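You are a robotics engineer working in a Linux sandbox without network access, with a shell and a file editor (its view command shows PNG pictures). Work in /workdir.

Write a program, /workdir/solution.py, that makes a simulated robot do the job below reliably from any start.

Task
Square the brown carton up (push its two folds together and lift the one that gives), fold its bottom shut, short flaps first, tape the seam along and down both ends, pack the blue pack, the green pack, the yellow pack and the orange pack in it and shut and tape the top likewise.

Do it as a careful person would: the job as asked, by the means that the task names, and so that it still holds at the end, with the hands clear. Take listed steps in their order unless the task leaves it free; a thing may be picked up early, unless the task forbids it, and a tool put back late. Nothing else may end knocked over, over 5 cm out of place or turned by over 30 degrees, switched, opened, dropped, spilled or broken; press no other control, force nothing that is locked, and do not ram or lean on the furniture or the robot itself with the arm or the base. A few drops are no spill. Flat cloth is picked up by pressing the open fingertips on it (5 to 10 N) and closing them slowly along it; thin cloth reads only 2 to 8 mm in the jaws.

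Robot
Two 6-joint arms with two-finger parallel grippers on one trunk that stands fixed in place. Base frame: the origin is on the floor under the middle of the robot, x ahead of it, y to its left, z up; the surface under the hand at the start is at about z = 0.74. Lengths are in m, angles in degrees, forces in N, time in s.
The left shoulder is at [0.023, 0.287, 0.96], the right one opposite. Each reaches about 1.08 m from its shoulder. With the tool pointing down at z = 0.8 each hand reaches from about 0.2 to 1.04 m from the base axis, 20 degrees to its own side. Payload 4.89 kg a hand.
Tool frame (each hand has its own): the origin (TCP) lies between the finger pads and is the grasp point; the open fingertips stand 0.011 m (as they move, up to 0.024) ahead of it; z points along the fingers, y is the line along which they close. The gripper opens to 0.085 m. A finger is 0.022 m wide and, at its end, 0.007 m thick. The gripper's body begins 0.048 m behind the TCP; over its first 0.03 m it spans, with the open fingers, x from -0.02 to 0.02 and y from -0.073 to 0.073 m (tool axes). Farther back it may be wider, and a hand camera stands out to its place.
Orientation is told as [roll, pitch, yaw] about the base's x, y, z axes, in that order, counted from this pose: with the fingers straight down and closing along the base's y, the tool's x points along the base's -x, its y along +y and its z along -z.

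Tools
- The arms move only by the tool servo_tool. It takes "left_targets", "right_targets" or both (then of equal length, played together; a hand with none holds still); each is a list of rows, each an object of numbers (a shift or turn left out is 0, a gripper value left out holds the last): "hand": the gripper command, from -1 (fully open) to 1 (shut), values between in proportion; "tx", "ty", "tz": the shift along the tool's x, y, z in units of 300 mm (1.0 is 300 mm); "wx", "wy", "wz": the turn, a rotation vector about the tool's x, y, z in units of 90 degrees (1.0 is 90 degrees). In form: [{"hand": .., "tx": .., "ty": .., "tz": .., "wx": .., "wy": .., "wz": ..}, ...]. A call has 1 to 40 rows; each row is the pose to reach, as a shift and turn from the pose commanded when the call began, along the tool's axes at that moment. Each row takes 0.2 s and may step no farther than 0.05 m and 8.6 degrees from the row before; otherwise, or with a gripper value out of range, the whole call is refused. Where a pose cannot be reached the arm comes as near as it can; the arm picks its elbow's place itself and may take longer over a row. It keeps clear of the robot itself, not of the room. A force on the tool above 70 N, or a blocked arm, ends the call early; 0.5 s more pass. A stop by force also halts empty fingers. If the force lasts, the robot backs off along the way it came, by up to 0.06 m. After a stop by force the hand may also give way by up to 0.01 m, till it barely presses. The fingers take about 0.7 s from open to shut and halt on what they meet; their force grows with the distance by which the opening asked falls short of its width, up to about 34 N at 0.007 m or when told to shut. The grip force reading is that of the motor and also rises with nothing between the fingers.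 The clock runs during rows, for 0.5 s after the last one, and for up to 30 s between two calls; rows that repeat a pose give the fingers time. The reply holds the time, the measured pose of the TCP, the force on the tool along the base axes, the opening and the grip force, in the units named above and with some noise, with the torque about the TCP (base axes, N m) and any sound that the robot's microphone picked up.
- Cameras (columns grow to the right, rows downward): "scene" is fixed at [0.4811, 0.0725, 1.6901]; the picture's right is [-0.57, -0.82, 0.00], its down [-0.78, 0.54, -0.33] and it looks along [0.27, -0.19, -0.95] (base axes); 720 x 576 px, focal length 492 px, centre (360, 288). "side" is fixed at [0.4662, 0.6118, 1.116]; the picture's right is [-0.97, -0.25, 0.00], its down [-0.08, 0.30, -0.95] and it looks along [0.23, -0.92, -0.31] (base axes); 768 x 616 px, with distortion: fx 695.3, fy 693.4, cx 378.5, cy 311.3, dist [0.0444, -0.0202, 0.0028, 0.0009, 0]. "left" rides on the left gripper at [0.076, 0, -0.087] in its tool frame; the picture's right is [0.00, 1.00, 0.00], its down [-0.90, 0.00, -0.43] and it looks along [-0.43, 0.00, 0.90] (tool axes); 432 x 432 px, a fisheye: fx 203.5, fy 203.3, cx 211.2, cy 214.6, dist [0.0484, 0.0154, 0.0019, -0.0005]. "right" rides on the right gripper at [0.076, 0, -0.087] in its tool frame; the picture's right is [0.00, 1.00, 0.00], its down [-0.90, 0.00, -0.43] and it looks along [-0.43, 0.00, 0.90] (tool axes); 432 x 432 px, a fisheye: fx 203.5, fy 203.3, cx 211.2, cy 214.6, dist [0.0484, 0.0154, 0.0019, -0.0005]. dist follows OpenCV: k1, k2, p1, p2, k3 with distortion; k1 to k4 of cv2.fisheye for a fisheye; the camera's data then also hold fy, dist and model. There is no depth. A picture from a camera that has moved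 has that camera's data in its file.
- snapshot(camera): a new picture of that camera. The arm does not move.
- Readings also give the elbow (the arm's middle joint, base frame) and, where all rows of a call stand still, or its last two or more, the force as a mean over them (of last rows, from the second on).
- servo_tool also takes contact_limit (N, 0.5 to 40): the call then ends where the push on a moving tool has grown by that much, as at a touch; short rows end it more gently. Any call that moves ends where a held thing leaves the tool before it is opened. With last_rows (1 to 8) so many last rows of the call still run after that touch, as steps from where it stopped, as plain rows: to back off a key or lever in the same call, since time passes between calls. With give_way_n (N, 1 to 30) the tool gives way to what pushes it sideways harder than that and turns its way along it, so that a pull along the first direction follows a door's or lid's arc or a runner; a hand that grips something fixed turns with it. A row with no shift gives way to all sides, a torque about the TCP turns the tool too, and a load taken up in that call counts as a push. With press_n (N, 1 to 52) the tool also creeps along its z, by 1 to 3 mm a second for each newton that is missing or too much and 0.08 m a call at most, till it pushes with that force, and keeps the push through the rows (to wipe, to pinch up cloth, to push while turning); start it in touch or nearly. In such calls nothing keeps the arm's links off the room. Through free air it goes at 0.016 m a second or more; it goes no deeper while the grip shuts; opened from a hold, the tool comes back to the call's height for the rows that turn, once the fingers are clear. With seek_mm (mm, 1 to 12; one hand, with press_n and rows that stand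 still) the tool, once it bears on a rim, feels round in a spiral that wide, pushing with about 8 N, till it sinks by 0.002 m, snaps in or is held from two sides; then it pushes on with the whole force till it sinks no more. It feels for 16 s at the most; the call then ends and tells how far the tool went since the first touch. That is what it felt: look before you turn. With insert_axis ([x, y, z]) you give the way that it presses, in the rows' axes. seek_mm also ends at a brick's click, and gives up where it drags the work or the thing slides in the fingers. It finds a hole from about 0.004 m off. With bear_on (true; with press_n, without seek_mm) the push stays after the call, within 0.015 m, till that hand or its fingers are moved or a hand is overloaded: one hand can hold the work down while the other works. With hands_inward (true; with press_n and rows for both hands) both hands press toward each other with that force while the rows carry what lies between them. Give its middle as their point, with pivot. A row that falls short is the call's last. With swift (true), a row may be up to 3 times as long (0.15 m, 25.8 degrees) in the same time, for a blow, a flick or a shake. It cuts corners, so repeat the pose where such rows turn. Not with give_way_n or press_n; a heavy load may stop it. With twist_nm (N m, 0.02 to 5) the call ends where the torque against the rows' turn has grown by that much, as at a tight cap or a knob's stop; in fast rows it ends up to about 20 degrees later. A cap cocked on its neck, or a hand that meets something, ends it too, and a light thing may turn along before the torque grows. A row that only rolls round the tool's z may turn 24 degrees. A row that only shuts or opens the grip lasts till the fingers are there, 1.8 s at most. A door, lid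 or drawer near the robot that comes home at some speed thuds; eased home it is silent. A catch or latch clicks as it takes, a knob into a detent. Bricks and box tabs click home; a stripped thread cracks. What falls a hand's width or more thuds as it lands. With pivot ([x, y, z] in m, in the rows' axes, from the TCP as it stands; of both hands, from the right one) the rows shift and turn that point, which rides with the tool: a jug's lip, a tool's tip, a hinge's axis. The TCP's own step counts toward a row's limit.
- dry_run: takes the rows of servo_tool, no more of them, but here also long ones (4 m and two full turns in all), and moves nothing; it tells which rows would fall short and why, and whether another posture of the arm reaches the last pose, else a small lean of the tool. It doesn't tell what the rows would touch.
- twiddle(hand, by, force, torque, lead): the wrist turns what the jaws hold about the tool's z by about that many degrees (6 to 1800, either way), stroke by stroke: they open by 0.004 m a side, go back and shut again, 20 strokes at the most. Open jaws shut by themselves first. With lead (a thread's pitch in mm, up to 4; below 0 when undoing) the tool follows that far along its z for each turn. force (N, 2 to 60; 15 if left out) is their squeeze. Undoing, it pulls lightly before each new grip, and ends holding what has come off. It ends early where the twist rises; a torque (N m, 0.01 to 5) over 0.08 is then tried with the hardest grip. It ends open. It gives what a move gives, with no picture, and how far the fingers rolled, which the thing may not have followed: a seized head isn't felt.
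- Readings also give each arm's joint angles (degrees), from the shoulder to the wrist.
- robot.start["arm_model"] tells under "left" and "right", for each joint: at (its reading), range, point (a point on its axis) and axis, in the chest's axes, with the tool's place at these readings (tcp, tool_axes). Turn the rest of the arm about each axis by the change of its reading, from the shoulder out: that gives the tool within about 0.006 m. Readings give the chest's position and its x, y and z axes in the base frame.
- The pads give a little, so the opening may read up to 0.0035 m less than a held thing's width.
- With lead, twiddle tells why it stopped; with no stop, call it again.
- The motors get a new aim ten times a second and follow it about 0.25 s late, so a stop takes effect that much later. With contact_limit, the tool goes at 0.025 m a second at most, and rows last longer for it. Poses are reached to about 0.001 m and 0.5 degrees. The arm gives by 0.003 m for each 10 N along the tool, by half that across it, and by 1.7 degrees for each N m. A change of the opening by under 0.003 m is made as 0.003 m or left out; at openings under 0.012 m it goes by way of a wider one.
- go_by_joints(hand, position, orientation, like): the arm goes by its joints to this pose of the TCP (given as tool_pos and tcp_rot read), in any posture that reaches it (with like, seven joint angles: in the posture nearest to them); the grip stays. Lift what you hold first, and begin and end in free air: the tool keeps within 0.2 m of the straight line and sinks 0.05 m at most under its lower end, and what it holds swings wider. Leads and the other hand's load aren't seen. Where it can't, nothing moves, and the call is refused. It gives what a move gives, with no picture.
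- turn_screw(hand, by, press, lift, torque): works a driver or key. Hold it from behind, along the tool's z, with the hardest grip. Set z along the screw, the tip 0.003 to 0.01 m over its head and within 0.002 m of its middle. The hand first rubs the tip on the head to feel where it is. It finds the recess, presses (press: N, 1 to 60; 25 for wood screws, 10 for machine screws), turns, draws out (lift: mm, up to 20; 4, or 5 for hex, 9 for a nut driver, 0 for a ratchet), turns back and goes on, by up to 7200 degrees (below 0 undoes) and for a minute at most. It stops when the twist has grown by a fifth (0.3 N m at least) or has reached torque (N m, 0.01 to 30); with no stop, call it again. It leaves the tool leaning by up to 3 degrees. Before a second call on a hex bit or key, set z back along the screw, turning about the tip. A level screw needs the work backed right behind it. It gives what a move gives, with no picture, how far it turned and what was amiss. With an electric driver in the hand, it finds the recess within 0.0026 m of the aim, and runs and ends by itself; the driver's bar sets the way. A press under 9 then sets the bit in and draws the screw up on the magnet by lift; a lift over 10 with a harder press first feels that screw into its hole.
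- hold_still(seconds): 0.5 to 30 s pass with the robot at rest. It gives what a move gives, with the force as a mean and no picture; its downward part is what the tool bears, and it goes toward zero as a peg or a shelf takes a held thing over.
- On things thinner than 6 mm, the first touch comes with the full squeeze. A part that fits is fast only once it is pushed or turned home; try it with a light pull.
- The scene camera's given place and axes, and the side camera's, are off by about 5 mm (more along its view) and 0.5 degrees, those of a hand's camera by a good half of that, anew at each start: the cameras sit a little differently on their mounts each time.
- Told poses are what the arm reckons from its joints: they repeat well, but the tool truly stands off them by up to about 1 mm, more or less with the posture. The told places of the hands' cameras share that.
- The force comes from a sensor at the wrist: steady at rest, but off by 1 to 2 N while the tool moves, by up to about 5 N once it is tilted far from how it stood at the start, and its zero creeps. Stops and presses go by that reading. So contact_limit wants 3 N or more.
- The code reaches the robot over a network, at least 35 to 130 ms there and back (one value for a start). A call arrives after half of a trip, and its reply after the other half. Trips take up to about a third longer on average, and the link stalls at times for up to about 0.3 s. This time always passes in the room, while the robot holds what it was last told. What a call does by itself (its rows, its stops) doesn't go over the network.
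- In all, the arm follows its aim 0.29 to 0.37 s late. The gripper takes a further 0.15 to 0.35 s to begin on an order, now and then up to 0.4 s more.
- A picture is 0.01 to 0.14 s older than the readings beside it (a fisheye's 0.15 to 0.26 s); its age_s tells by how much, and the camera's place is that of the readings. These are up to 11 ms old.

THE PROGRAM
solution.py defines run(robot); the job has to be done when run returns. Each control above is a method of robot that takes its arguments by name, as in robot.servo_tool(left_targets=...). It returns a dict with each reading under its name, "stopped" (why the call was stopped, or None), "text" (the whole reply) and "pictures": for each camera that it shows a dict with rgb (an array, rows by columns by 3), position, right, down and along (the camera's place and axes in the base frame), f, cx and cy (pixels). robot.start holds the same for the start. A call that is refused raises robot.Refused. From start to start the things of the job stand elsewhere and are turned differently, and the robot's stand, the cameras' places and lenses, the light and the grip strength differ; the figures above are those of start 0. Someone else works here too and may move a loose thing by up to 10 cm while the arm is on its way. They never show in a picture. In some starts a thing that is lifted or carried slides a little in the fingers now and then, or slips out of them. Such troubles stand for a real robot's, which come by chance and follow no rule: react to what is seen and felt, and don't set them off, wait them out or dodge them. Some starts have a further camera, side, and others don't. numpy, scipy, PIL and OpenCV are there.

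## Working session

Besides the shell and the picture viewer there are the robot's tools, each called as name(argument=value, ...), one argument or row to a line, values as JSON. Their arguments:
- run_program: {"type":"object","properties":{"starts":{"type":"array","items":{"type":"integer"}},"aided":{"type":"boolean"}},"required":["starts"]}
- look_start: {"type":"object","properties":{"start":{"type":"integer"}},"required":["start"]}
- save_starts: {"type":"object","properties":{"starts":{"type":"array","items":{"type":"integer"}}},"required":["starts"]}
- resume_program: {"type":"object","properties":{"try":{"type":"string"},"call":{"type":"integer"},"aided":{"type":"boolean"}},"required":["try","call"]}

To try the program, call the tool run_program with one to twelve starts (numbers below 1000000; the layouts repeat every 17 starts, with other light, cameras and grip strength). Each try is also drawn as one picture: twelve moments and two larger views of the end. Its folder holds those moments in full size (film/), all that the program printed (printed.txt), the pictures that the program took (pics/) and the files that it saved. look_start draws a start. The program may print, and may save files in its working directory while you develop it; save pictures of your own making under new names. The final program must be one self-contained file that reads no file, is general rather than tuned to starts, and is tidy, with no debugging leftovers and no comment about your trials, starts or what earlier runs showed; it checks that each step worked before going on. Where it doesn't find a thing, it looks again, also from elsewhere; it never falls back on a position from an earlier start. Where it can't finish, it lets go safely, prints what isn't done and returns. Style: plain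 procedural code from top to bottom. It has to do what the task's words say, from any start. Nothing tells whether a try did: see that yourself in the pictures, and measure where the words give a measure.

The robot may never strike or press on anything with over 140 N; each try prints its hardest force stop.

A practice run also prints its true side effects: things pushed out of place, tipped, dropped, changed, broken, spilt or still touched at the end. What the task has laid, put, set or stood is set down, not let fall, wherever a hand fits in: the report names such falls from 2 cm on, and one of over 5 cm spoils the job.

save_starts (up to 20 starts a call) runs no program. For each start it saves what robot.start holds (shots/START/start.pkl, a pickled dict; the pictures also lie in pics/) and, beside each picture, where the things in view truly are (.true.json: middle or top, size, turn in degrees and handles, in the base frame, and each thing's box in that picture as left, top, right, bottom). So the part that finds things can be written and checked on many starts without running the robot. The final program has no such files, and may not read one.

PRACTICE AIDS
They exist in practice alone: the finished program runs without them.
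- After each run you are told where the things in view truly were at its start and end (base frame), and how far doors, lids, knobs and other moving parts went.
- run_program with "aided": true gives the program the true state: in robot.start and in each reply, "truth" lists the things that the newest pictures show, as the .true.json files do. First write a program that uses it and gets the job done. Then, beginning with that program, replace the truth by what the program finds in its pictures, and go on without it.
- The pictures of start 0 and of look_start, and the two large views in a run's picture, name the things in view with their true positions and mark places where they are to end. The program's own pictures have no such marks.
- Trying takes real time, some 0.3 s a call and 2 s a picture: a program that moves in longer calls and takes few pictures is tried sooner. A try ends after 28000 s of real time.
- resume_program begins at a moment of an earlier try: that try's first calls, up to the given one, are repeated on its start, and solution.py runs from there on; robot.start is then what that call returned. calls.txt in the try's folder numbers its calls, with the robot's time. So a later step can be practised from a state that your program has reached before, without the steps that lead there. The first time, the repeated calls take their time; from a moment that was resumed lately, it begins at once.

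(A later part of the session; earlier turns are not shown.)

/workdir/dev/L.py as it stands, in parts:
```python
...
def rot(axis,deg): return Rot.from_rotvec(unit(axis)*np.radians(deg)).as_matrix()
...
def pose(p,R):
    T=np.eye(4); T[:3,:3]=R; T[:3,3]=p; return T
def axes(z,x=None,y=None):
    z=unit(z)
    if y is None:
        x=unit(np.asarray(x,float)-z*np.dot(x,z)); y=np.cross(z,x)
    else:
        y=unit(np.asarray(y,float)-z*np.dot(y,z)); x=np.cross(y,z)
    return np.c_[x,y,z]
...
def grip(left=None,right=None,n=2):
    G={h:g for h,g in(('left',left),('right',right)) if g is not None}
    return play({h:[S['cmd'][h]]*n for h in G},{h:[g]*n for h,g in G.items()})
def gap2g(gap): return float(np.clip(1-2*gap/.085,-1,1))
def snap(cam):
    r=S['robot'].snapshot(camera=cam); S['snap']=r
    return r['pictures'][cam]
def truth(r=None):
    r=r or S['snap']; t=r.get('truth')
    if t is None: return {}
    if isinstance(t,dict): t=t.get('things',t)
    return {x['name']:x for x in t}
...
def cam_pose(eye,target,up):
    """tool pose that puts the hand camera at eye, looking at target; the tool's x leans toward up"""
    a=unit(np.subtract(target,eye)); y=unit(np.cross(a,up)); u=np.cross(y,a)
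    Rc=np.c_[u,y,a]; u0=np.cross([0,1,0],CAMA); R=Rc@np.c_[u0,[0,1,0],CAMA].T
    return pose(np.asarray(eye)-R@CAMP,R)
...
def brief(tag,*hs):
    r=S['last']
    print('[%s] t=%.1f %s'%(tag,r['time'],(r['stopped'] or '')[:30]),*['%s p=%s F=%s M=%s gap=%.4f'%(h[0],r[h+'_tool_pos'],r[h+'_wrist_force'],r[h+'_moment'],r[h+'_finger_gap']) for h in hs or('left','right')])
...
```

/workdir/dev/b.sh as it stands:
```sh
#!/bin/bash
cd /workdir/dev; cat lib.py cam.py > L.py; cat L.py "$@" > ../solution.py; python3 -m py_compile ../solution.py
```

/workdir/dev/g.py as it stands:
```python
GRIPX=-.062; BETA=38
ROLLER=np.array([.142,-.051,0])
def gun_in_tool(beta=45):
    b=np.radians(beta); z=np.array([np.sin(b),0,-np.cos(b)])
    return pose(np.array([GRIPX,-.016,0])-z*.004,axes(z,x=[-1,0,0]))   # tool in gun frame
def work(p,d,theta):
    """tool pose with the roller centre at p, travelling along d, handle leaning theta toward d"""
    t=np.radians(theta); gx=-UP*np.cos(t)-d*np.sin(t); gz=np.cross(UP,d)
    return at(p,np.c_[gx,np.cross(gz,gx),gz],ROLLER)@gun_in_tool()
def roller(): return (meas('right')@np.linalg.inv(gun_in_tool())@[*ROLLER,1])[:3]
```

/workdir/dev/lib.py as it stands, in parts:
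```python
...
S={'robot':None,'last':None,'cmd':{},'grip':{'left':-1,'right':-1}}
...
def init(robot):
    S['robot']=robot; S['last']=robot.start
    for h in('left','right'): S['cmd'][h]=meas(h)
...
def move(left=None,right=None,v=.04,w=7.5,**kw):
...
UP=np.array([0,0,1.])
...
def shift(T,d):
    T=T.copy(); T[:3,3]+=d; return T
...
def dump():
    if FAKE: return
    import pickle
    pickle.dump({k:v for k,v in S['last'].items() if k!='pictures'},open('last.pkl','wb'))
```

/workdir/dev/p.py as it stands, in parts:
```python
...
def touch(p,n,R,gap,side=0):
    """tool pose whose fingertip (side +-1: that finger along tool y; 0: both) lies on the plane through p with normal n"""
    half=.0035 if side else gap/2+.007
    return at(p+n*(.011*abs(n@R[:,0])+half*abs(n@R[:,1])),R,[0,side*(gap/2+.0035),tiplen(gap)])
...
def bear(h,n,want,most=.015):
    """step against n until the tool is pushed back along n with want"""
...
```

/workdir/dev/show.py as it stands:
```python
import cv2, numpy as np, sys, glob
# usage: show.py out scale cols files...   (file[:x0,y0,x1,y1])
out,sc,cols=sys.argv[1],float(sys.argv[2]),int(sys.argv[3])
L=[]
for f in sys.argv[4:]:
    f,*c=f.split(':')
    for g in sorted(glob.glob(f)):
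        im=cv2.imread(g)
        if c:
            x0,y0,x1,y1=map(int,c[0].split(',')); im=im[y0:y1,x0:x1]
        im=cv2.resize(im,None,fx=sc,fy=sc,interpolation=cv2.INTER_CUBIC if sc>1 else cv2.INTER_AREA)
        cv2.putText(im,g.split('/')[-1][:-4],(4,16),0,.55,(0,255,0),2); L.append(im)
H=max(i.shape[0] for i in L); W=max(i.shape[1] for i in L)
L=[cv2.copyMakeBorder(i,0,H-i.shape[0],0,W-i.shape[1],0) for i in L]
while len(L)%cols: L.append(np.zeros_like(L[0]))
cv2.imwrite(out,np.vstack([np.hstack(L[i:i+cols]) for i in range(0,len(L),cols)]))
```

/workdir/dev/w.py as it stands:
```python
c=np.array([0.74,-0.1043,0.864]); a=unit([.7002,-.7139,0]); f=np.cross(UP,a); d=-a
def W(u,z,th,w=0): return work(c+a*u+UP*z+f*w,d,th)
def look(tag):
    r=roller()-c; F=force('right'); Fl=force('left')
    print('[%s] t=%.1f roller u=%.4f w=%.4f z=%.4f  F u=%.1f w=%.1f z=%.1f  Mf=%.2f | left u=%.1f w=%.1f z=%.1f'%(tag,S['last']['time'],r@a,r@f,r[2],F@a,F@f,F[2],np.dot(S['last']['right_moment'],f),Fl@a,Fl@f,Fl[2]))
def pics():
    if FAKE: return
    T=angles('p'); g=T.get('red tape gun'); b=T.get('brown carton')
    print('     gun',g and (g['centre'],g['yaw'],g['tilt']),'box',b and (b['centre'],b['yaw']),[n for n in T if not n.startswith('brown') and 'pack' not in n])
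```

View /workdir/dev/v.png

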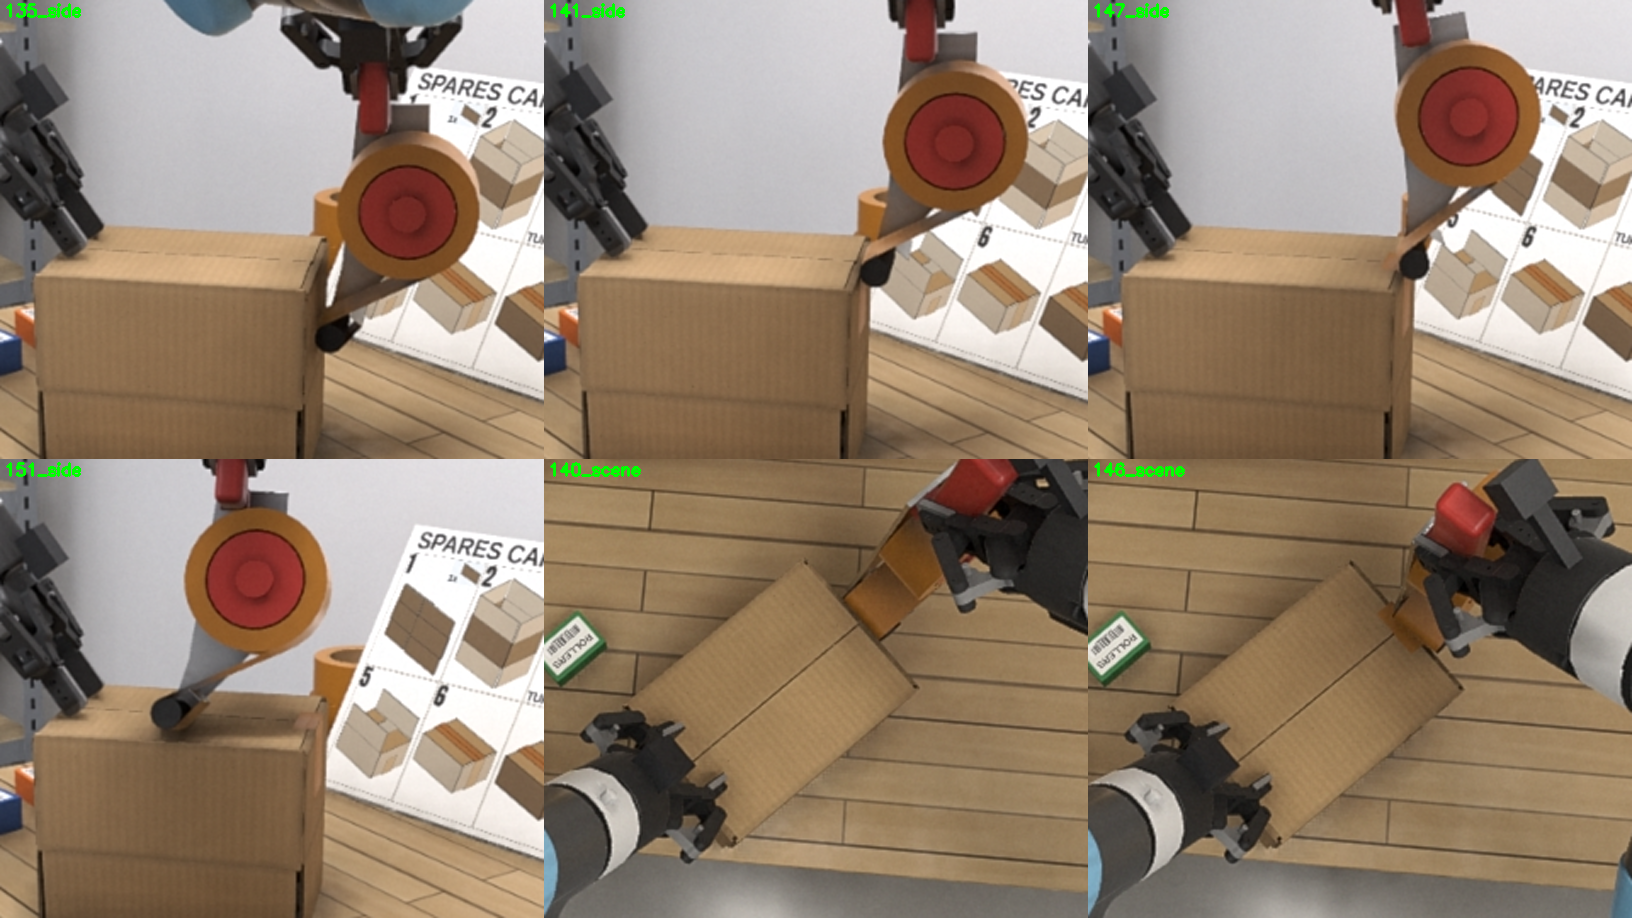

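```bash
cd /workdir
grep -n "" runs/018_start3/calls.txt | sed -n 98,112p
cat > dev/e14.py <<'E'
def run(robot):
    init(robot); S['cmd']['right']=W(.108,.024,0)
    move(right=W(.110,.04,10),v=.005); look('up')
    move(right=W(.112,.052,20),v=.005); look('up')
    for u,z in((.112,.058),(.108,.0605),(.102,.060),(.09,.058),(.075,.057)): move(right=W(u,z,20),v=.004); look('top')
    pics()
    for u,z in((.05,.057),(.02,.057)): move(right=W(u,z,25),v=.008); look('top')
    pics()
    T=S['cmd']['left']; move(left=shift(T,UP*.012),v=.003); look('left up'); pics()
    move(left=shift(T,UP*.04-a*.03),v=.01); look('left up'); pics(); dump()
E
cat >> dev/lib.py <<'E'
def lastcmd(h,T): S['cmd'][h]=T
E
dev/b.sh g.py p.py w.py e14.py
```

```text
98:98 139.1 s servo_tool
99:99 141.0 s servo_tool
100:100 141.1 s snapshot
101:101 141.2 s snapshot
102:102 142.8 s servo_tool
103:103 143.8 s servo_tool
104:104 144.7 s servo_tool
105:105 145.7 s servo_tool
106:106 145.8 s snapshot
107:107 145.9 s snapshot
108:108 147.3 s servo_tool
109:109 148.7 s servo_tool
110:110 150.0 s servo_tool
111:111 151.2 s servo_tool
112:112 151.3 s snapshot
```

resume_program(
  try="018_start3",
  call=109,
  aided=true,
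)

```text
start 3: the program ran to its end; ended at 169 s after 19 calls; force stops 0; side effects: pk gun is still touched; picture: runs/019_start3/film.png
truly, at the start (base frame, m): brown carton middle [0.714, -0.076, 0.742], turned -88.0 degrees; blue pack middle [0.682, 0.174, 0.757], turned -83.0 degrees; brown carton inside top [0.672, -0.077, 0.818], turned -88.0 degrees; green pack middle [0.806, 0.1, 0.755], turned 136.0 degrees; yellow pack middle [0.885, 0.236, 0.753], turned -180.0 degrees; orange pack middle [0.774, 0.201, 0.754], turned 86.0 degrees; brown carton back bottom flap middle [0.633, -0.229, 0.751], turned to 0.0 degrees (shut 90.0, open 0.0); brown carton right bottom flap middle [0.638, -0.259, 0.744], turned to -0.0 degrees (shut 90.0, open 0.0); brown carton back wall middle [0.72, -0.226, 0.751], turned to 178.0 degrees (shut 90.0, open 0.0); brown carton right wall middle [0.721, -0.256, 0.744], turned to 2.0 degrees (shut 90.0, open 0.0); brown carton front bottom flap middle [0.628, -0.079, 0.742], turned to 0.0 degrees (shut 90.0, open 0.0); brown carton left bottom flap middle [0.631, -0.049, 0.748], turned to 0.0 degrees (shut 90.0, open 0.0); brown carton back top flap middle [0.806, -0.222, 0.751], turned to 0.0 degrees (shut 90.0, open 0.0); brown carton right top flap middle [0.803, -0.253, 0.744], turned to -0.0 degrees (shut 90.0, open 0.0); brown carton left wall middle [0.713, -0.046, 0.748], turned to 2.0 degrees (shut 90.0, open 0.0); brown carton front top flap middle [0.801, -0.073, 0.742], turned to 0.0 degrees (shut 90.0, open 0.0)
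truly, at the end (base frame, m): brown carton middle [0.686, -0.157, 0.864], turned -45.0 degrees; blue pack middle [0.682, 0.174, 0.757], turned -83.0 degrees; brown carton inside top [0.74, -0.103, 0.906], turned -45.0 degrees; green pack middle [0.806, 0.1, 0.755], turned 136.0 degrees; yellow pack middle [0.885, 0.236, 0.753], turned -180.0 degrees; orange pack middle [0.774, 0.201, 0.754], turned 86.0 degrees; brown carton left bottom flap middle [0.692, -0.055, 0.908], turned to 90.0 degrees (shut 90.0, open 0.0); red tape gun middle [0.748, -0.111, 1.075], turned -43.0 degrees; brown carton left wall middle [0.666, -0.028, 0.864], turned to 89.4 degrees (shut 90.0, open 0.0); brown carton front bottom flap middle [0.713, -0.13, 0.912], turned to 90.3 degrees (shut 90.0, open 0.0); brown carton back bottom flap middle [0.769, -0.077, 0.912], turned to 90.3 degrees (shut 90.0, open 0.0); brown carton back wall middle [0.796, -0.05, 0.864], turned to 90.6 degrees (shut 90.0, open 0.0); brown carton left top flap middle [0.666, -0.028, 0.782], turned to -0.0 degrees (shut 90.0, open 0.0); brown carton right bottom flap middle [0.79, -0.152, 0.908], turned to 90.0 degrees (shut 90.0, open 0.0); brown carton front top flap middle [0.688, -0.156, 0.778], turned to 3.5 degrees (shut 90.0, open 0.0); brown carton back top flap middle [0.796, -0.05, 0.778], turned to 0.5 degrees (shut 90.0, open 0.0)
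truly, parts that move: brown carton back bottom flap turns from 90 (shut) to 0 (open) degrees: 0 at the start, 0 to 90.3 on the way, 90.3 at the end; brown carton right bottom flap turns from 90 (shut) to 0 (open) degrees: -0 at the start, -0 to 90 on the way, 90 at the end; brown carton back wall turns from 90 (shut) to 0 (open) degrees: 178 at the start, 90.5 to 178 on the way, 90.6 at the end; brown carton right wall turns from 90 (shut) to 0 (open) degrees: 2 at the start, 2 to 89.4 on the way, 89.4 at the end; brown carton front bottom flap turns from 90 (shut) to 0 (open) degrees: 0 at the start, 0 to 90.3 on the way, 90.3 at the end; brown carton left bottom flap turns from 90 (shut) to 0 (open) degrees: 0 at the start, 0 to 90 on the way, 90 at the end; brown carton back top flap turns from 90 (shut) to 0 (open) degrees: 0 at the start, 0 to 0.5 on the way, 0.5 at the end; brown carton right top flap turns from 90 (shut) to 0 (open) degrees: -0 at the start, -0 to -0 on the way, -0 at the end
  TEXT ['heard: rip']
[up] t=151.0 roller u=0.1170 w=0.0004 z=0.0409  F u=4.6 w=0.3 z=-5.0  Mf=-0.62 | left u=-2.3 w=-0.7 z=17.5
[up] t=153.4 roller u=0.1135 w=0.0003 z=0.0535  F u=2.5 w=0.6 z=-2.9  Mf=-0.15 | left u=-0.8 w=-0.1 z=17.8
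[top] t=154.5 roller u=0.1118 w=0.0008 z=0.0594  F u=0.4 w=0.1 z=-4.4  Mf=0.21 | left u=-1.2 w=-0.5 z=17.8
[top] t=155.7 roller u=0.1086 w=0.0007 z=0.0617  F u=0.3 w=0.5 z=-4.1  Mf=0.21 | left u=-0.8 w=-0.4 z=17.3
[top] t=156.8 roller u=0.1034 w=0.0008 z=0.0619  F u=1.3 w=0.9 z=-2.8  Mf=0.06 | left u=-0.6 w=-0.2 z=17.7
  TEXT ['heard: rip']
[top] t=158.4 roller u=0.0937 w=-0.0002 z=0.0626  F u=1.8 w=0.8 z=2.8  Mf=-0.22 | left u=0.1 w=-0.3 z=17.0
  TEXT ['heard: rip']
[top] t=160.0 roller u=0.0795 w=0.0008 z=0.0626  F u=1.6 w=-0.2 z=4.5  Mf=-0.38 | left u=0.4 w=-0.3 z=17.2
  <p> {'leftB': 90.0, 'frontB': 90.3, 'backB': 90.3, 'frontT': 4.2, 'right wall': 89.4, 'rightB': 90.0}
     gun ([0.795, -0.16, 1.076], -42.0, 91) box ([0.685, -0.158, 0.864], -45.0) ['red tape gun']
  TEXT ['heard: rip']
[top] t=162.2 roller u=0.0536 w=0.0000 z=0.0622  F u=1.9 w=-0.2 z=2.8  Mf=-0.33 | left u=-0.1 w=-0.2 z=17.1
  TEXT ['heard: rip']
[top] t=163.7 roller u=0.0239 w=0.0000 z=0.0623  F u=1.3 w=0.4 z=2.3  Mf=-0.41 | left u=-0.2 w=-0.4 z=17.0
  <p> {'leftB': 90.0, 'frontB': 90.3, 'backB': 90.3, 'rightB': 90.0, 'frontT': 4.2}
     gun ([0.747, -0.112, 1.075], -42.0, 91) box ([0.685, -0.158, 0.864], -45.0) ['red tape gun']
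  STOP stopped in row 4 (left hand): the held thing left the tool; the commanded pose is now the measured one
[left up] t=166.1 roller u=0.0237 w=0.0002 z=0.0625  F u=0.8 w=0.1 z=-1.9  Mf=-0.01 | left u=-0.1 w=-0.5 z=0.3
  <p> {'leftB': 90.0, 'frontB': 90.3, 'backB': 90.3, 'rightB': 90.0, 'frontT': 4.1}
     gun ([0.748, -0.111, 1.075], -43.0, 91) box ([0.685, -0.158, 0.864], -45.0) ['red tape gun']
[left up] t=168.9 roller u=0.0232 w=0.0002 z=0.0627  F u=0.4 w=0.2 z=-2.9  Mf=0.09 | left u=0.4 w=-0.6 z=-0.3
  <p> {'leftB': 90.0, 'frontB': 90.3, 'backB': 90.3, 'rightB': 90.0, 'frontT': 3.5}
     gun ([0.748, -0.111, 1.075], -43.0, 91) box ([0.686, -0.157, 0.864], -45.0) ['red tape gun']
```

```bash
cd /workdir; ls runs/019_start3/pics/*png | tail -8 | xargs -n1 basename | tr '\n' ' '; A=$(ls runs/019_start3/pics/*side.png | tail -1); B=$(ls runs/019_start3/pics/*scene.png | tail -1); python3 dev/show.py dev/v.png 2.4 2 "$A:280,100,600,400" "$B:280,130,600,430"
```

```text
149_scene.png 150_side.png 153_scene.png 154_side.png 156_scene.png 157_side.png 159_scene.png 160_side.png 
```

View /workdir/dev/v.png

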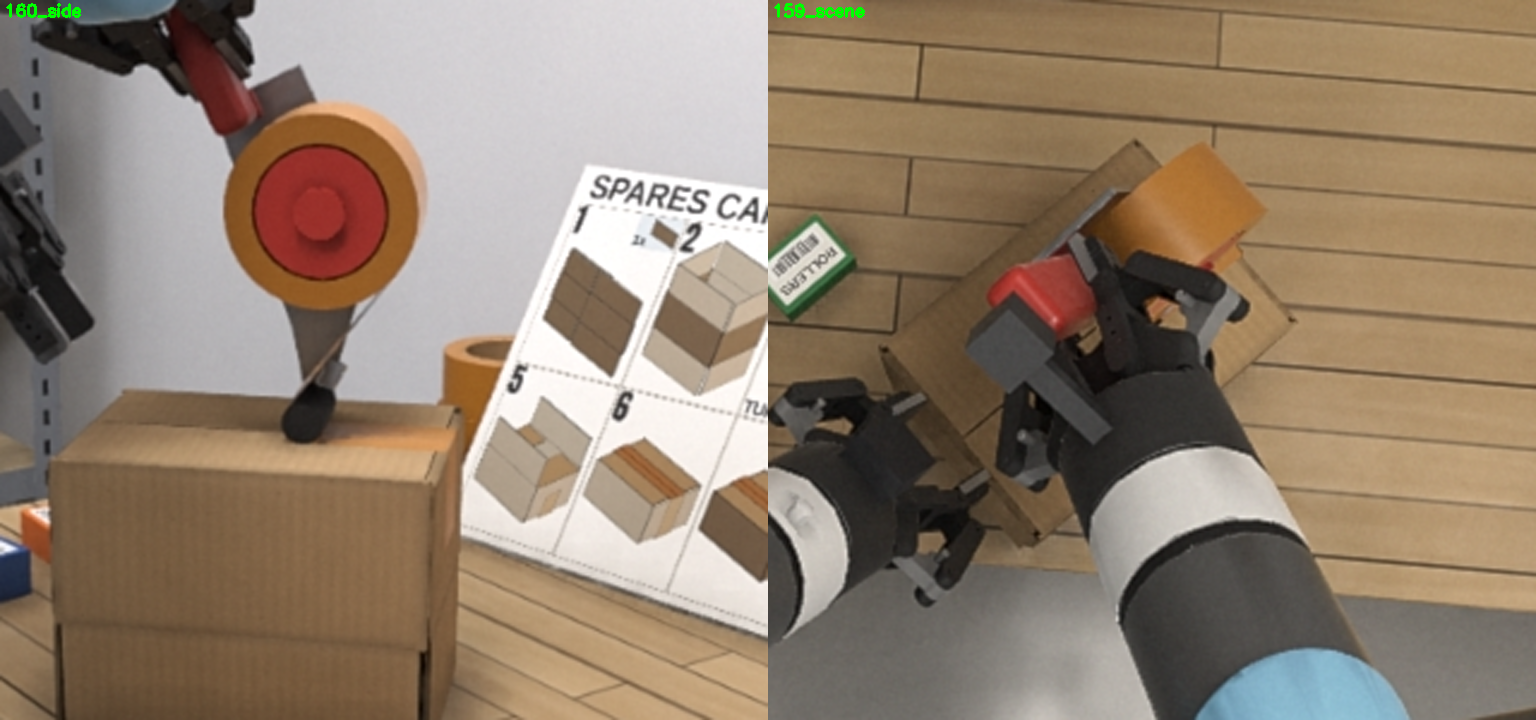

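```bash
cd /workdir
tail -1 runs/019_start3/calls.txt
cat > dev/e15.py <<'E'
def run(robot):
    init(robot); S['cmd']['right']=W(.02,.057,25)
    H=lambda h: touch(c-a*.05+f*.058+UP*(.05+h),UP,axes(-UP+a*.5-f*.6,x=-a),0)
    move(left=H(.04)); grip(left=1); move(left=H(.01)); move(left=H(-.003),v=.004); bear('left',UP,14); look('hold')
    for u,th in((-.02,30),(-.06,40),(-.1,50)): move(right=W(u,.056,th),v=.008,w=3); look('top')
    pics()
    for u,z in((-.108,.056),(-.112,.053),(-.114,.048),(-.114,.035)): move(right=W(u,z,58),v=.004,w=3); look('corner')
    pics()
    for z in(.015,-.006): move(right=W(-.114,z,58),v=.005); look('down')
    pics()
    for th in(52,47,43,39,35):
        r=move(right=W(-.114,-.006,th),w=2); look(th)
        if 'snap' in r['text']: break
    pics()
    move(right=W(-.13,-.006,th),v=.004); look('off'); pics(); dump()
E
dev/b.sh g.py p.py w.py e15.py; cd dev; python3 fake.py ../runs/019_start3/last.pkl | grep -E '!!|end|Err'
```

```text
128 169.2 s snapshot
end 25.900000000000002 [11.9, 42.4, 0.0, 70.8, 118.0, 52.3, -25.5] [37.1, 21.3, 0.0, 107.5, 181.4, 108.6, 148.3]
```

resume_program(
  try="019_start3",
  call=128,
  aided=true,
)

```text
start 3: the program ran to its end; ended at 205 s after 32 calls; force stops 0; side effects: pk carton back bottom is still touched; pk gun is still touched; picture: runs/020_start3/film.png
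truly, at the start (base frame, m): brown carton middle [0.714, -0.076, 0.742], turned -88.0 degrees; blue pack middle [0.682, 0.174, 0.757], turned -83.0 degrees; brown carton inside top [0.672, -0.077, 0.818], turned -88.0 degrees; green pack middle [0.806, 0.1, 0.755], turned 136.0 degrees; yellow pack middle [0.885, 0.236, 0.753], turned -180.0 degrees; orange pack middle [0.774, 0.201, 0.754], turned 86.0 degrees; brown carton back bottom flap middle [0.633, -0.229, 0.751], turned to 0.0 degrees (shut 90.0, open 0.0); brown carton right bottom flap middle [0.638, -0.259, 0.744], turned to -0.0 degrees (shut 90.0, open 0.0); brown carton back wall middle [0.72, -0.226, 0.751], turned to 178.0 degrees (shut 90.0, open 0.0); brown carton right wall middle [0.721, -0.256, 0.744], turned to 2.0 degrees (shut 90.0, open 0.0); brown carton front bottom flap middle [0.628, -0.079, 0.742], turned to 0.0 degrees (shut 90.0, open 0.0); brown carton left bottom flap middle [0.631, -0.049, 0.748], turned to 0.0 degrees (shut 90.0, open 0.0); brown carton back top flap middle [0.806, -0.222, 0.751], turned to 0.0 degrees (shut 90.0, open 0.0); brown carton right top flap middle [0.803, -0.253, 0.744], turned to -0.0 degrees (shut 90.0, open 0.0); brown carton left wall middle [0.713, -0.046, 0.748], turned to 2.0 degrees (shut 90.0, open 0.0); brown carton front top flap middle [0.801, -0.073, 0.742], turned to 0.0 degrees (shut 90.0, open 0.0)
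truly, at the end (base frame, m): brown carton middle [0.686, -0.157, 0.864], turned -45.0 degrees; blue pack middle [0.682, 0.174, 0.757], turned -83.0 degrees; brown carton inside top [0.741, -0.103, 0.906], turned -45.0 degrees; green pack middle [0.806, 0.1, 0.755], turned 136.0 degrees; yellow pack middle [0.885, 0.236, 0.753], turned -180.0 degrees; orange pack middle [0.774, 0.201, 0.754], turned 86.0 degrees; brown carton back bottom flap middle [0.769, -0.077, 0.912], turned to 90.2 degrees (shut 90.0, open 0.0); brown carton left bottom flap middle [0.693, -0.055, 0.908], turned to 89.9 degrees (shut 90.0, open 0.0); brown carton back wall middle [0.796, -0.05, 0.864], turned to 90.6 degrees (shut 90.0, open 0.0); red tape gun middle [0.631, -0.005, 1.035], turned -57.0 degrees; brown carton left wall middle [0.666, -0.028, 0.864], turned to 89.4 degrees (shut 90.0, open 0.0); brown carton front bottom flap middle [0.713, -0.13, 0.912], turned to 90.2 degrees (shut 90.0, open 0.0); brown carton right bottom flap middle [0.79, -0.152, 0.908], turned to 89.9 degrees (shut 90.0, open 0.0); brown carton back top flap middle [0.796, -0.05, 0.778], turned to 0.7 degrees (shut 90.0, open 0.0); brown carton left top flap middle [0.666, -0.028, 0.781], turned to -0.0 degrees (shut 90.0, open 0.0); brown carton right wall middle [0.817, -0.179, 0.864], turned to 89.4 degrees (shut 90.0, open 0.0)
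truly, parts that move: brown carton back bottom flap turns from 90 (shut) to 0 (open) degrees: 0 at the start, 0 to 90.3 on the way, 90.2 at the end; brown carton right bottom flap turns from 90 (shut) to 0 (open) degrees: -0 at the start, -0 to 90 on the way, 89.9 at the end; brown carton back wall turns from 90 (shut) to 0 (open) degrees: 178 at the start, 90.6 to 178 on the way, 90.6 at the end; brown carton right wall turns from 90 (shut) to 0 (open) degrees: 2 at the start, 2 to 89.4 on the way, 89.4 at the end; brown carton front bottom flap turns from 90 (shut) to 0 (open) degrees: 0 at the start, 0 to 90.3 on the way, 90.2 at the end; brown carton left bottom flap turns from 90 (shut) to 0 (open) degrees: 0 at the start, 0 to 90 on the way, 89.9 at the end; brown carton back top flap turns from 90 (shut) to 0 (open) degrees: 0 at the start, 0 to 0.8 on the way, 0.7 at the end; brown carton right top flap turns from 90 (shut) to 0 (open) degrees: -0 at the start, -0 to -0 on the way, -0 at the end
.2 w=-1.0 z=12.7
  TEXT ['heard: rip, rip']
[top] t=186.0 roller u=-0.0956 w=-0.0009 z=0.0608  F u=1.2 w=1.1 z=-0.4  Mf=-0.28 | left u=-3.5 w=-1.1 z=12.8
  <p> {'backB': 90.2, 'leftB': 89.9, 'frontB': 90.2, 'rightB': 89.9, 'backT': 0.8, 'right wall': 89.4}
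     gun ([0.62, 0.018, 1.053], -44.0, 90) box ([0.686, -0.157, 0.864], -45.0) ['red tape gun']
[corner] t=188.8 roller u=-0.1042 w=-0.0009 z=0.0601  F u=0.4 w=1.0 z=0.4  Mf=-0.55 | left u=-3.7 w=-0.9 z=12.8
[corner] t=189.9 roller u=-0.1064 w=-0.0008 z=0.0598  F u=0.7 w=1.1 z=2.5  Mf=-0.96 | left u=-3.5 w=-1.0 z=13.0
[corner] t=191.1 roller u=-0.1079 w=0.0002 z=0.0582  F u=-0.7 w=2.0 z=7.0  Mf=-1.23 | left u=-2.6 w=-0.7 z=12.7
[corner] t=192.7 roller u=-0.1054 w=0.0022 z=0.0504  F u=-1.1 w=2.2 z=10.0  Mf=-1.95 | left u=-2.5 w=-0.9 z=12.6
  <p> {'backB': 90.2, 'leftB': 89.9, 'frontB': 90.2, 'rightB': 89.9, 'backT': 0.7, 'right wall': 89.4}
     gun ([0.599, 0.039, 1.031], -45.0, 87) box ([0.686, -0.157, 0.864], -45.0) ['red tape gun']
  TEXT ['heard: rip']
[down] t=194.4 roller u=-0.1044 w=0.0025 z=0.0301  F u=-0.9 w=2.7 z=8.8  Mf=-1.99 | left u=-3.0 w=-1.4 z=12.7
[down] t=196.2 roller u=-0.1038 w=0.0011 z=0.0094  F u=-0.9 w=1.9 z=8.8  Mf=-2.05 | left u=-1.2 w=-1.9 z=12.7
  <p> {'backB': 90.2, 'leftB': 89.9, 'frontB': 90.2, 'rightB': 89.9, 'backT': 0.6, 'right wall': 89.4}
     gun ([0.599, 0.035, 1.005], -50.0, 74) box ([0.686, -0.157, 0.864], -45.0) ['red tape gun']
[52] t=197.8 roller u=-0.1039 w=-0.0007 z=0.0080  F u=-1.2 w=2.0 z=8.1  Mf=-1.99 | left u=-1.3 w=-1.8 z=13.0
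[47] t=199.1 roller u=-0.1033 w=-0.0003 z=0.0081  F u=-1.2 w=1.5 z=9.1  Mf=-2.00 | left u=-1.5 w=-1.8 z=12.9
[43] t=200.3 roller u=-0.1027 w=-0.0007 z=0.0081  F u=-0.9 w=1.6 z=9.5  Mf=-1.96 | left u=-1.3 w=-1.5 z=13.0
[39] t=201.4 roller u=-0.1009 w=-0.0003 z=0.0076  F u=-1.6 w=1.5 z=9.7  Mf=-2.03 | left u=-1.2 w=-1.9 z=12.8
[35] t=202.6 roller u=-0.1020 w=-0.0014 z=0.0069  F u=-1.1 w=1.5 z=9.9  Mf=-1.87 | left u=-1.1 w=-1.7 z=12.7
  <p> {'backB': 90.2, 'leftB': 89.9, 'frontB': 90.2, 'rightB': 89.9, 'backT': 0.7, 'right wall': 89.4}
     gun ([0.641, -0.014, 1.036], -55.0, 67) box ([0.686, -0.157, 0.864], -45.0) ['red tape gun']
[off] t=204.4 roller u=-0.1167 w=-0.0005 z=0.0046  F u=2.1 w=0.7 z=7.3  Mf=-1.62 | left u=-1.2 w=-1.9 z=12.8
  <p> {'backB': 90.2, 'leftB': 89.9, 'frontB': 90.2, 'rightB': 89.9, 'backT': 0.7, 'right wall': 89.4}
     gun ([0.631, -0.005, 1.035], -57.0, 66) box ([0.686, -0.157, 0.864], -45.0) ['red tape gun']
```

```bash
cd /workdir; head -12 runs/020_start3/printed.txt | cut -c1-160;  A=$(ls runs/020_start3/pics/*side.png | tail -5); python3 dev/show.py dev/v.png 1.6 3 $(for x in $A; do echo $x:180,100,540,400; done)
```

```text
   bear left 3 gone 0.0070 [-3.6  1.9 13.2]
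[hold] t=178.1 roller u=0.0227 w=0.0001 z=0.0626  F u=0.5 w=0.6 z=-3.3  Mf=0.09 | left u=-3.9 w=-1.2 z=13.2
  TEXT ['heard: rip']
[top] t=180.5 roller u=-0.0146 w=-0.0003 z=0.0623  F u=1.0 w=0.3 z=0.4  Mf=-0.34 | left u=-3.5 w=-0.7 z=12.9
  TEXT ['heard: rip']
[top] t=183.2 roller u=-0.0558 w=-0.0008 z=0.0614  F u=0.6 w=0.4 z=1.3  Mf=-0.31 | left u=-3.2 w=-1.0 z=12.7
  TEXT ['heard: rip, rip']
[top] t=186.0 roller u=-0.0956 w=-0.0009 z=0.0608  F u=1.2 w=1.1 z=-0.4  Mf=-0.28 | left u=-3.5 w=-1.1 z=12.8
  <p> {'backB': 90.2, 'leftB': 89.9, 'frontB': 90.2, 'rightB': 89.9, 'backT': 0.8, 'right wall': 89.4}
     gun ([0.62, 0.018, 1.053], -44.0, 90) box ([0.686, -0.157, 0.864], -45.0) ['red tape gun']
[corner] t=188.8 roller u=-0.1042 w=-0.0009 z=0.0601  F u=0.4 w=1.0 z=0.4  Mf=-0.55 | left u=-3.7 w=-0.9 z=12.8
[corner] t=189.9 roller u=-0.1064 w=-0.0008 z=0.0598  F u=0.7 w=1.1 z=2.5  Mf=-0.96 | left u=-3.5 w=-1.0 z=13.0
```

View /workdir/dev/v.png

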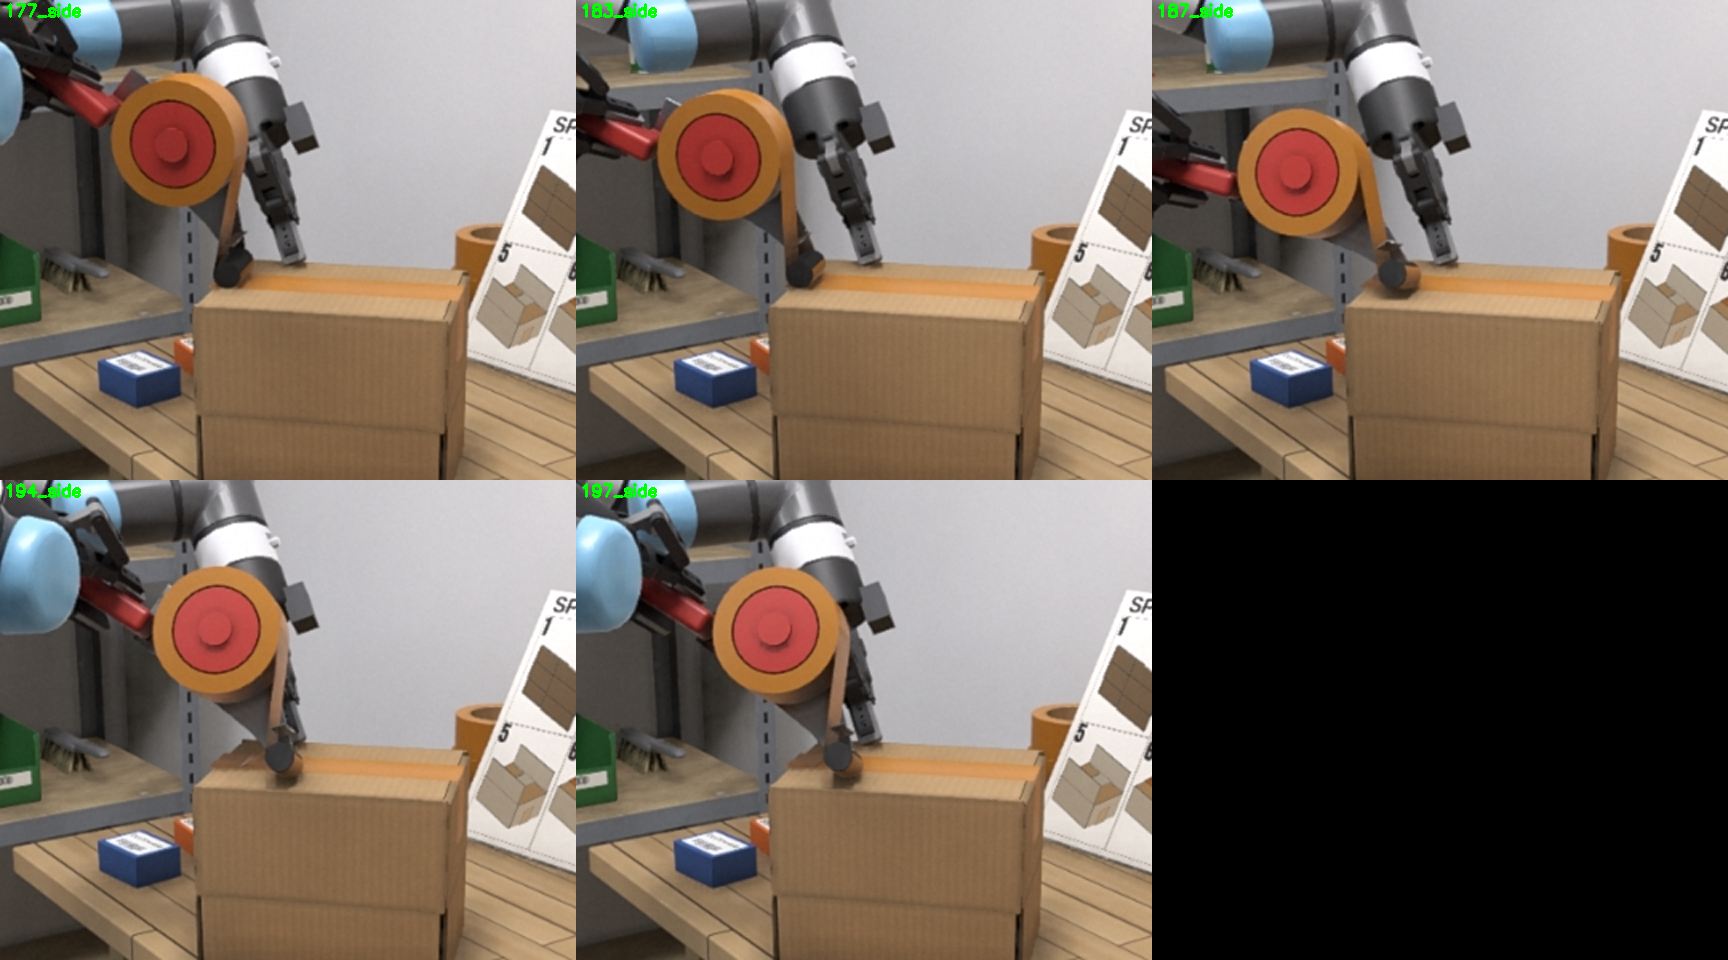

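```bash
cd /workdir; grep -n "" runs/020_start3/calls.txt | sed -n 134,145p
cat > dev/e16.py <<'E'
def run(robot):
    init(robot); S['cmd']['right']=W(-.1,.056,50)
    for u,z in((-.112,.058),(-.121,.056),(-.123,.048),(-.121,.04),(-.114,.035)): move(right=W(u,z,58),v=.004,w=3); look('corner')
    pics()
    for z in(.015,-.006): move(right=W(-.114,z,58),v=.005); look('down')
    pics()
    for th in(52,47,43,39,35):
        r=move(right=W(-.114,-.006,th),w=2); look(th)
        if 'snap' in r['text']: break
    pics()
    move(right=W(-.13,-.006,th),v=.004); look('off'); pics(); dump()
E
dev/b.sh g.py p.py w.py e16.py
```

```text
134:134 177.2 s servo_tool
135:135 178.1 s servo_tool
136:136 180.5 s servo_tool
137:137 183.2 s servo_tool
138:138 186.0 s servo_tool
139:139 186.1 s snapshot
140:140 186.2 s snapshot
141:141 188.8 s servo_tool
142:142 189.9 s servo_tool
143:143 191.1 s servo_tool
144:144 192.7 s servo_tool
145:145 192.8 s snapshot
```

resume_program(
  try="020_start3",
  call=140,
  aided=true,
)

```text
start 3: the program ran to its end; ended at 204 s after 19 calls; force stops 0; side effects: pk carton back bottom is still touched; pk gun is still touched; picture: runs/021_start3/film.png
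truly, at the start (base frame, m): brown carton middle [0.714, -0.076, 0.742], turned -88.0 degrees; blue pack middle [0.682, 0.174, 0.757], turned -83.0 degrees; brown carton inside top [0.672, -0.077, 0.818], turned -88.0 degrees; green pack middle [0.806, 0.1, 0.755], turned 136.0 degrees; yellow pack middle [0.885, 0.236, 0.753], turned -180.0 degrees; orange pack middle [0.774, 0.201, 0.754], turned 86.0 degrees; brown carton back bottom flap middle [0.633, -0.229, 0.751], turned to 0.0 degrees (shut 90.0, open 0.0); brown carton right bottom flap middle [0.638, -0.259, 0.744], turned to -0.0 degrees (shut 90.0, open 0.0); brown carton back wall middle [0.72, -0.226, 0.751], turned to 178.0 degrees (shut 90.0, open 0.0); brown carton right wall middle [0.721, -0.256, 0.744], turned to 2.0 degrees (shut 90.0, open 0.0); brown carton front bottom flap middle [0.628, -0.079, 0.742], turned to 0.0 degrees (shut 90.0, open 0.0); brown carton left bottom flap middle [0.631, -0.049, 0.748], turned to 0.0 degrees (shut 90.0, open 0.0); brown carton back top flap middle [0.806, -0.222, 0.751], turned to 0.0 degrees (shut 90.0, open 0.0); brown carton right top flap middle [0.803, -0.253, 0.744], turned to -0.0 degrees (shut 90.0, open 0.0); brown carton left wall middle [0.713, -0.046, 0.748], turned to 2.0 degrees (shut 90.0, open 0.0); brown carton front top flap middle [0.801, -0.073, 0.742], turned to 0.0 degrees (shut 90.0, open 0.0)
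truly, at the end (base frame, m): brown carton middle [0.688, -0.158, 0.864], turned -45.0 degrees; blue pack middle [0.682, 0.174, 0.757], turned -83.0 degrees; brown carton inside top [0.742, -0.104, 0.906], turned -45.0 degrees; green pack middle [0.806, 0.1, 0.755], turned 136.0 degrees; yellow pack middle [0.885, 0.236, 0.753], turned -180.0 degrees; orange pack middle [0.774, 0.201, 0.754], turned 86.0 degrees; brown carton back bottom flap middle [0.77, -0.077, 0.912], turned to 90.1 degrees (shut 90.0, open 0.0); brown carton left bottom flap middle [0.694, -0.056, 0.908], turned to 89.8 degrees (shut 90.0, open 0.0); brown carton back wall middle [0.797, -0.05, 0.864], turned to 90.6 degrees (shut 90.0, open 0.0); red tape gun middle [0.61, 0.027, 0.997], turned -44.0 degrees; brown carton left wall middle [0.667, -0.029, 0.864], turned to 89.4 degrees (shut 90.0, open 0.0); brown carton front bottom flap middle [0.715, -0.131, 0.912], turned to 90.1 degrees (shut 90.0, open 0.0); brown carton right bottom flap middle [0.791, -0.152, 0.908], turned to 89.8 degrees (shut 90.0, open 0.0); brown carton back top flap middle [0.797, -0.051, 0.778], turned to 0.8 degrees (shut 90.0, open 0.0); brown carton left top flap middle [0.667, -0.029, 0.781], turned to -0.0 degrees (shut 90.0, open 0.0); brown carton right wall middle [0.818, -0.179, 0.864], turned to 89.4 degrees (shut 90.0, open 0.0)
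truly, parts that move: brown carton back bottom flap turns from 90 (shut) to 0 (open) degrees: 0 at the start, 0 to 90.3 on the way, 90.1 at the end; brown carton right bottom flap turns from 90 (shut) to 0 (open) degrees: -0 at the start, -0 to 90 on the way, 89.8 at the end; brown carton back wall turns from 90 (shut) to 0 (open) degrees: 178 at the start, 90.6 to 178 on the way, 90.6 at the end; brown carton right wall turns from 90 (shut) to 0 (open) degrees: 2 at the start, 2 to 89.4 on the way, 89.4 at the end; brown carton front bottom flap turns from 90 (shut) to 0 (open) degrees: 0 at the start, 0 to 90.3 on the way, 90.1 at the end; brown carton left bottom flap turns from 90 (shut) to 0 (open) degrees: 0 at the start, 0 to 90 on the way, 89.8 at the end; brown carton back top flap turns from 90 (shut) to 0 (open) degrees: 0 at the start, 0 to 0.8 on the way, 0.8 at the end; brown carton right top flap turns from 90 (shut) to 0 (open) degrees: -0 at the start, -0 to -0 on the way, -0 at the end
[corner] t=189.0 roller u=-0.1107 w=-0.0005 z=0.0594  F u=-0.1 w=0.6 z=-2.4  Mf=0.19 | left u=-3.3 w=-1.1 z=13.2
[corner] t=190.3 roller u=-0.1195 w=0.0002 z=0.0557  F u=0.1 w=0.6 z=-4.3  Mf=0.32 | left u=-3.4 w=-1.3 z=13.1
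[corner] t=191.7 roller u=-0.1227 w=-0.0004 z=0.0477  F u=-0.9 w=0.8 z=-3.4  Mf=0.44 | left u=-2.9 w=-0.9 z=13.1
[corner] t=193.1 roller u=-0.1229 w=-0.0000 z=0.0383  F u=-3.5 w=1.9 z=-3.6  Mf=0.82 | left u=-3.1 w=-0.9 z=13.0
  TEXT ['heard: rip']
[corner] t=194.4 roller u=-0.1197 w=0.0005 z=0.0311  F u=-7.4 w=1.3 z=-3.5  Mf=1.30 | left u=1.3 w=-0.8 z=12.7
  <p> {'backB': 90.2, 'leftB': 89.9, 'frontB': 90.2, 'rightB': 89.9, 'backT': 0.8, 'right wall': 89.4}
     gun ([0.595, 0.042, 1.015], -44.0, 91) box ([0.687, -0.158, 0.864], -45.0) ['red tape gun']
  TEXT ['heard: rip']
[down] t=196.2 roller u=-0.1195 w=0.0001 z=0.0113  F u=-6.9 w=0.6 z=-3.2  Mf=1.25 | left u=1.8 w=-0.9 z=12.4
[down] t=197.9 roller u=-0.1192 w=-0.0001 z=-0.0102  F u=-7.7 w=1.3 z=-3.1  Mf=1.35 | left u=2.0 w=-0.8 z=12.8
  <p> {'backB': 90.1, 'leftB': 89.8, 'frontB': 90.1, 'rightB': 89.8, 'backT': 0.8, 'right wall': 89.4}
     gun ([0.595, 0.041, 0.974], -44.0, 92) box ([0.688, -0.158, 0.864], -45.0) ['red tape gun']
[52] t=199.6 roller u=-0.1186 w=-0.0000 z=-0.0101  F u=-5.5 w=1.2 z=-5.0  Mf=1.26 | left u=1.7 w=-0.8 z=12.2
[47] t=200.9 roller u=-0.1186 w=-0.0002 z=-0.0088  F u=-4.6 w=1.4 z=-5.3  Mf=1.12 | left u=1.6 w=-1.1 z=12.6
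  TEXT ['heard: snap']
[43] t=202.1 roller u=-0.1190 w=0.0004 z=-0.0082  F u=-4.7 w=0.9 z=-5.0  Mf=1.09 | left u=1.3 w=-0.8 z=12.5
  <p> {'backB': 90.1, 'leftB': 89.8, 'frontB': 90.1, 'rightB': 89.8, 'backT': 0.8, 'right wall': 89.4}
     gun ([0.619, 0.018, 0.994], -44.0, 91) box ([0.688, -0.158, 0.864], -45.0) ['red tape gun']
[off] t=203.9 roller u=-0.1261 w=-0.0002 z=-0.0037  F u=0.1 w=0.4 z=-4.6  Mf=0.28 | left u=1.3 w=-0.7 z=12.7
  <p> {'backB': 90.1, 'leftB': 89.8, 'frontB': 90.1, 'rightB': 89.8, 'backT': 0.8, 'right wall': 89.4}
     gun ([0.61, 0.027, 0.997], -44.0, 91) box ([0.688, -0.158, 0.864], -45.0) ['red tape gun']
```

```bash
cd /workdir; A=$(ls runs/021_start3/pics/*side.png | tail -4); python3 dev/show.py dev/v.png 1.8 4 $(for x in $A; do echo $x:200,150,440,400; done)
```

```text
(no output)
```

View /workdir/dev/v.png

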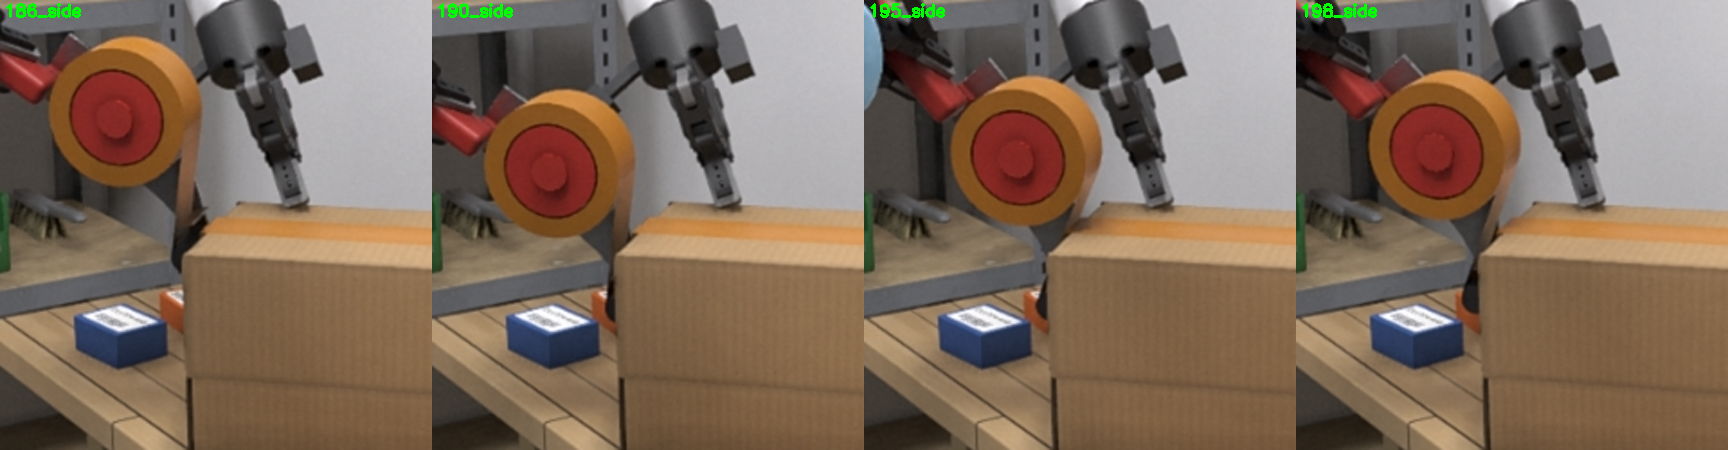

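```bash
cd /workdir
tail -1 runs/021_start3/calls.txt
cat > dev/e17.py <<'E'
def run(robot):
    init(robot)
    move(right=[W(-.15,0,45),W(-.15,.1,45)]); move(left=shift(S['cmd']['left'],UP*.1+f*.03)); grip(left=-1)
    g=np.array([.838,-.416,.769]); G=pose(g,rot(UP,31)); P=G@gun_in_tool(45)
    move(right=[W(0,.2,10,-.15),shift(P,UP*.12)],w=6); snap('right'); print(truth().get('red tape gun'))
    move(right=shift(P,UP*.02),v=.02); brief('low','right'); move(right=shift(P,UP*-.005),v=.004,contact_limit=3); brief('down','right'); grip(right=gap2g(.06),n=4)
    move(right=shift(P,UP*.15),v=.02); snap('right'); print(truth().get('red tape gun'))
    move(left=cam_pose(c-a*.25+UP*.14,c-a*.1+UP*.02,UP)); snap('left')
    move(right=cam_pose(c+a*.17-f*.12+UP*.14,c+a*.1+UP*.0,UP)); snap('right'); pics(); dump()
E
dev/b.sh g.py p.py w.py e17.py; cd dev; python3 fake.py ../runs/021_start3/last.pkl | grep -E '!!|end|Err'
```

```text
159 204.2 s snapshot
end 27.400000000000002 [12.8, 46.9, 0.0, 119.8, 241.1, 58.3, 171.7] [-16.3, 42.5, 0.0, 94.0, 133.8, 19.8, 87.2]
```

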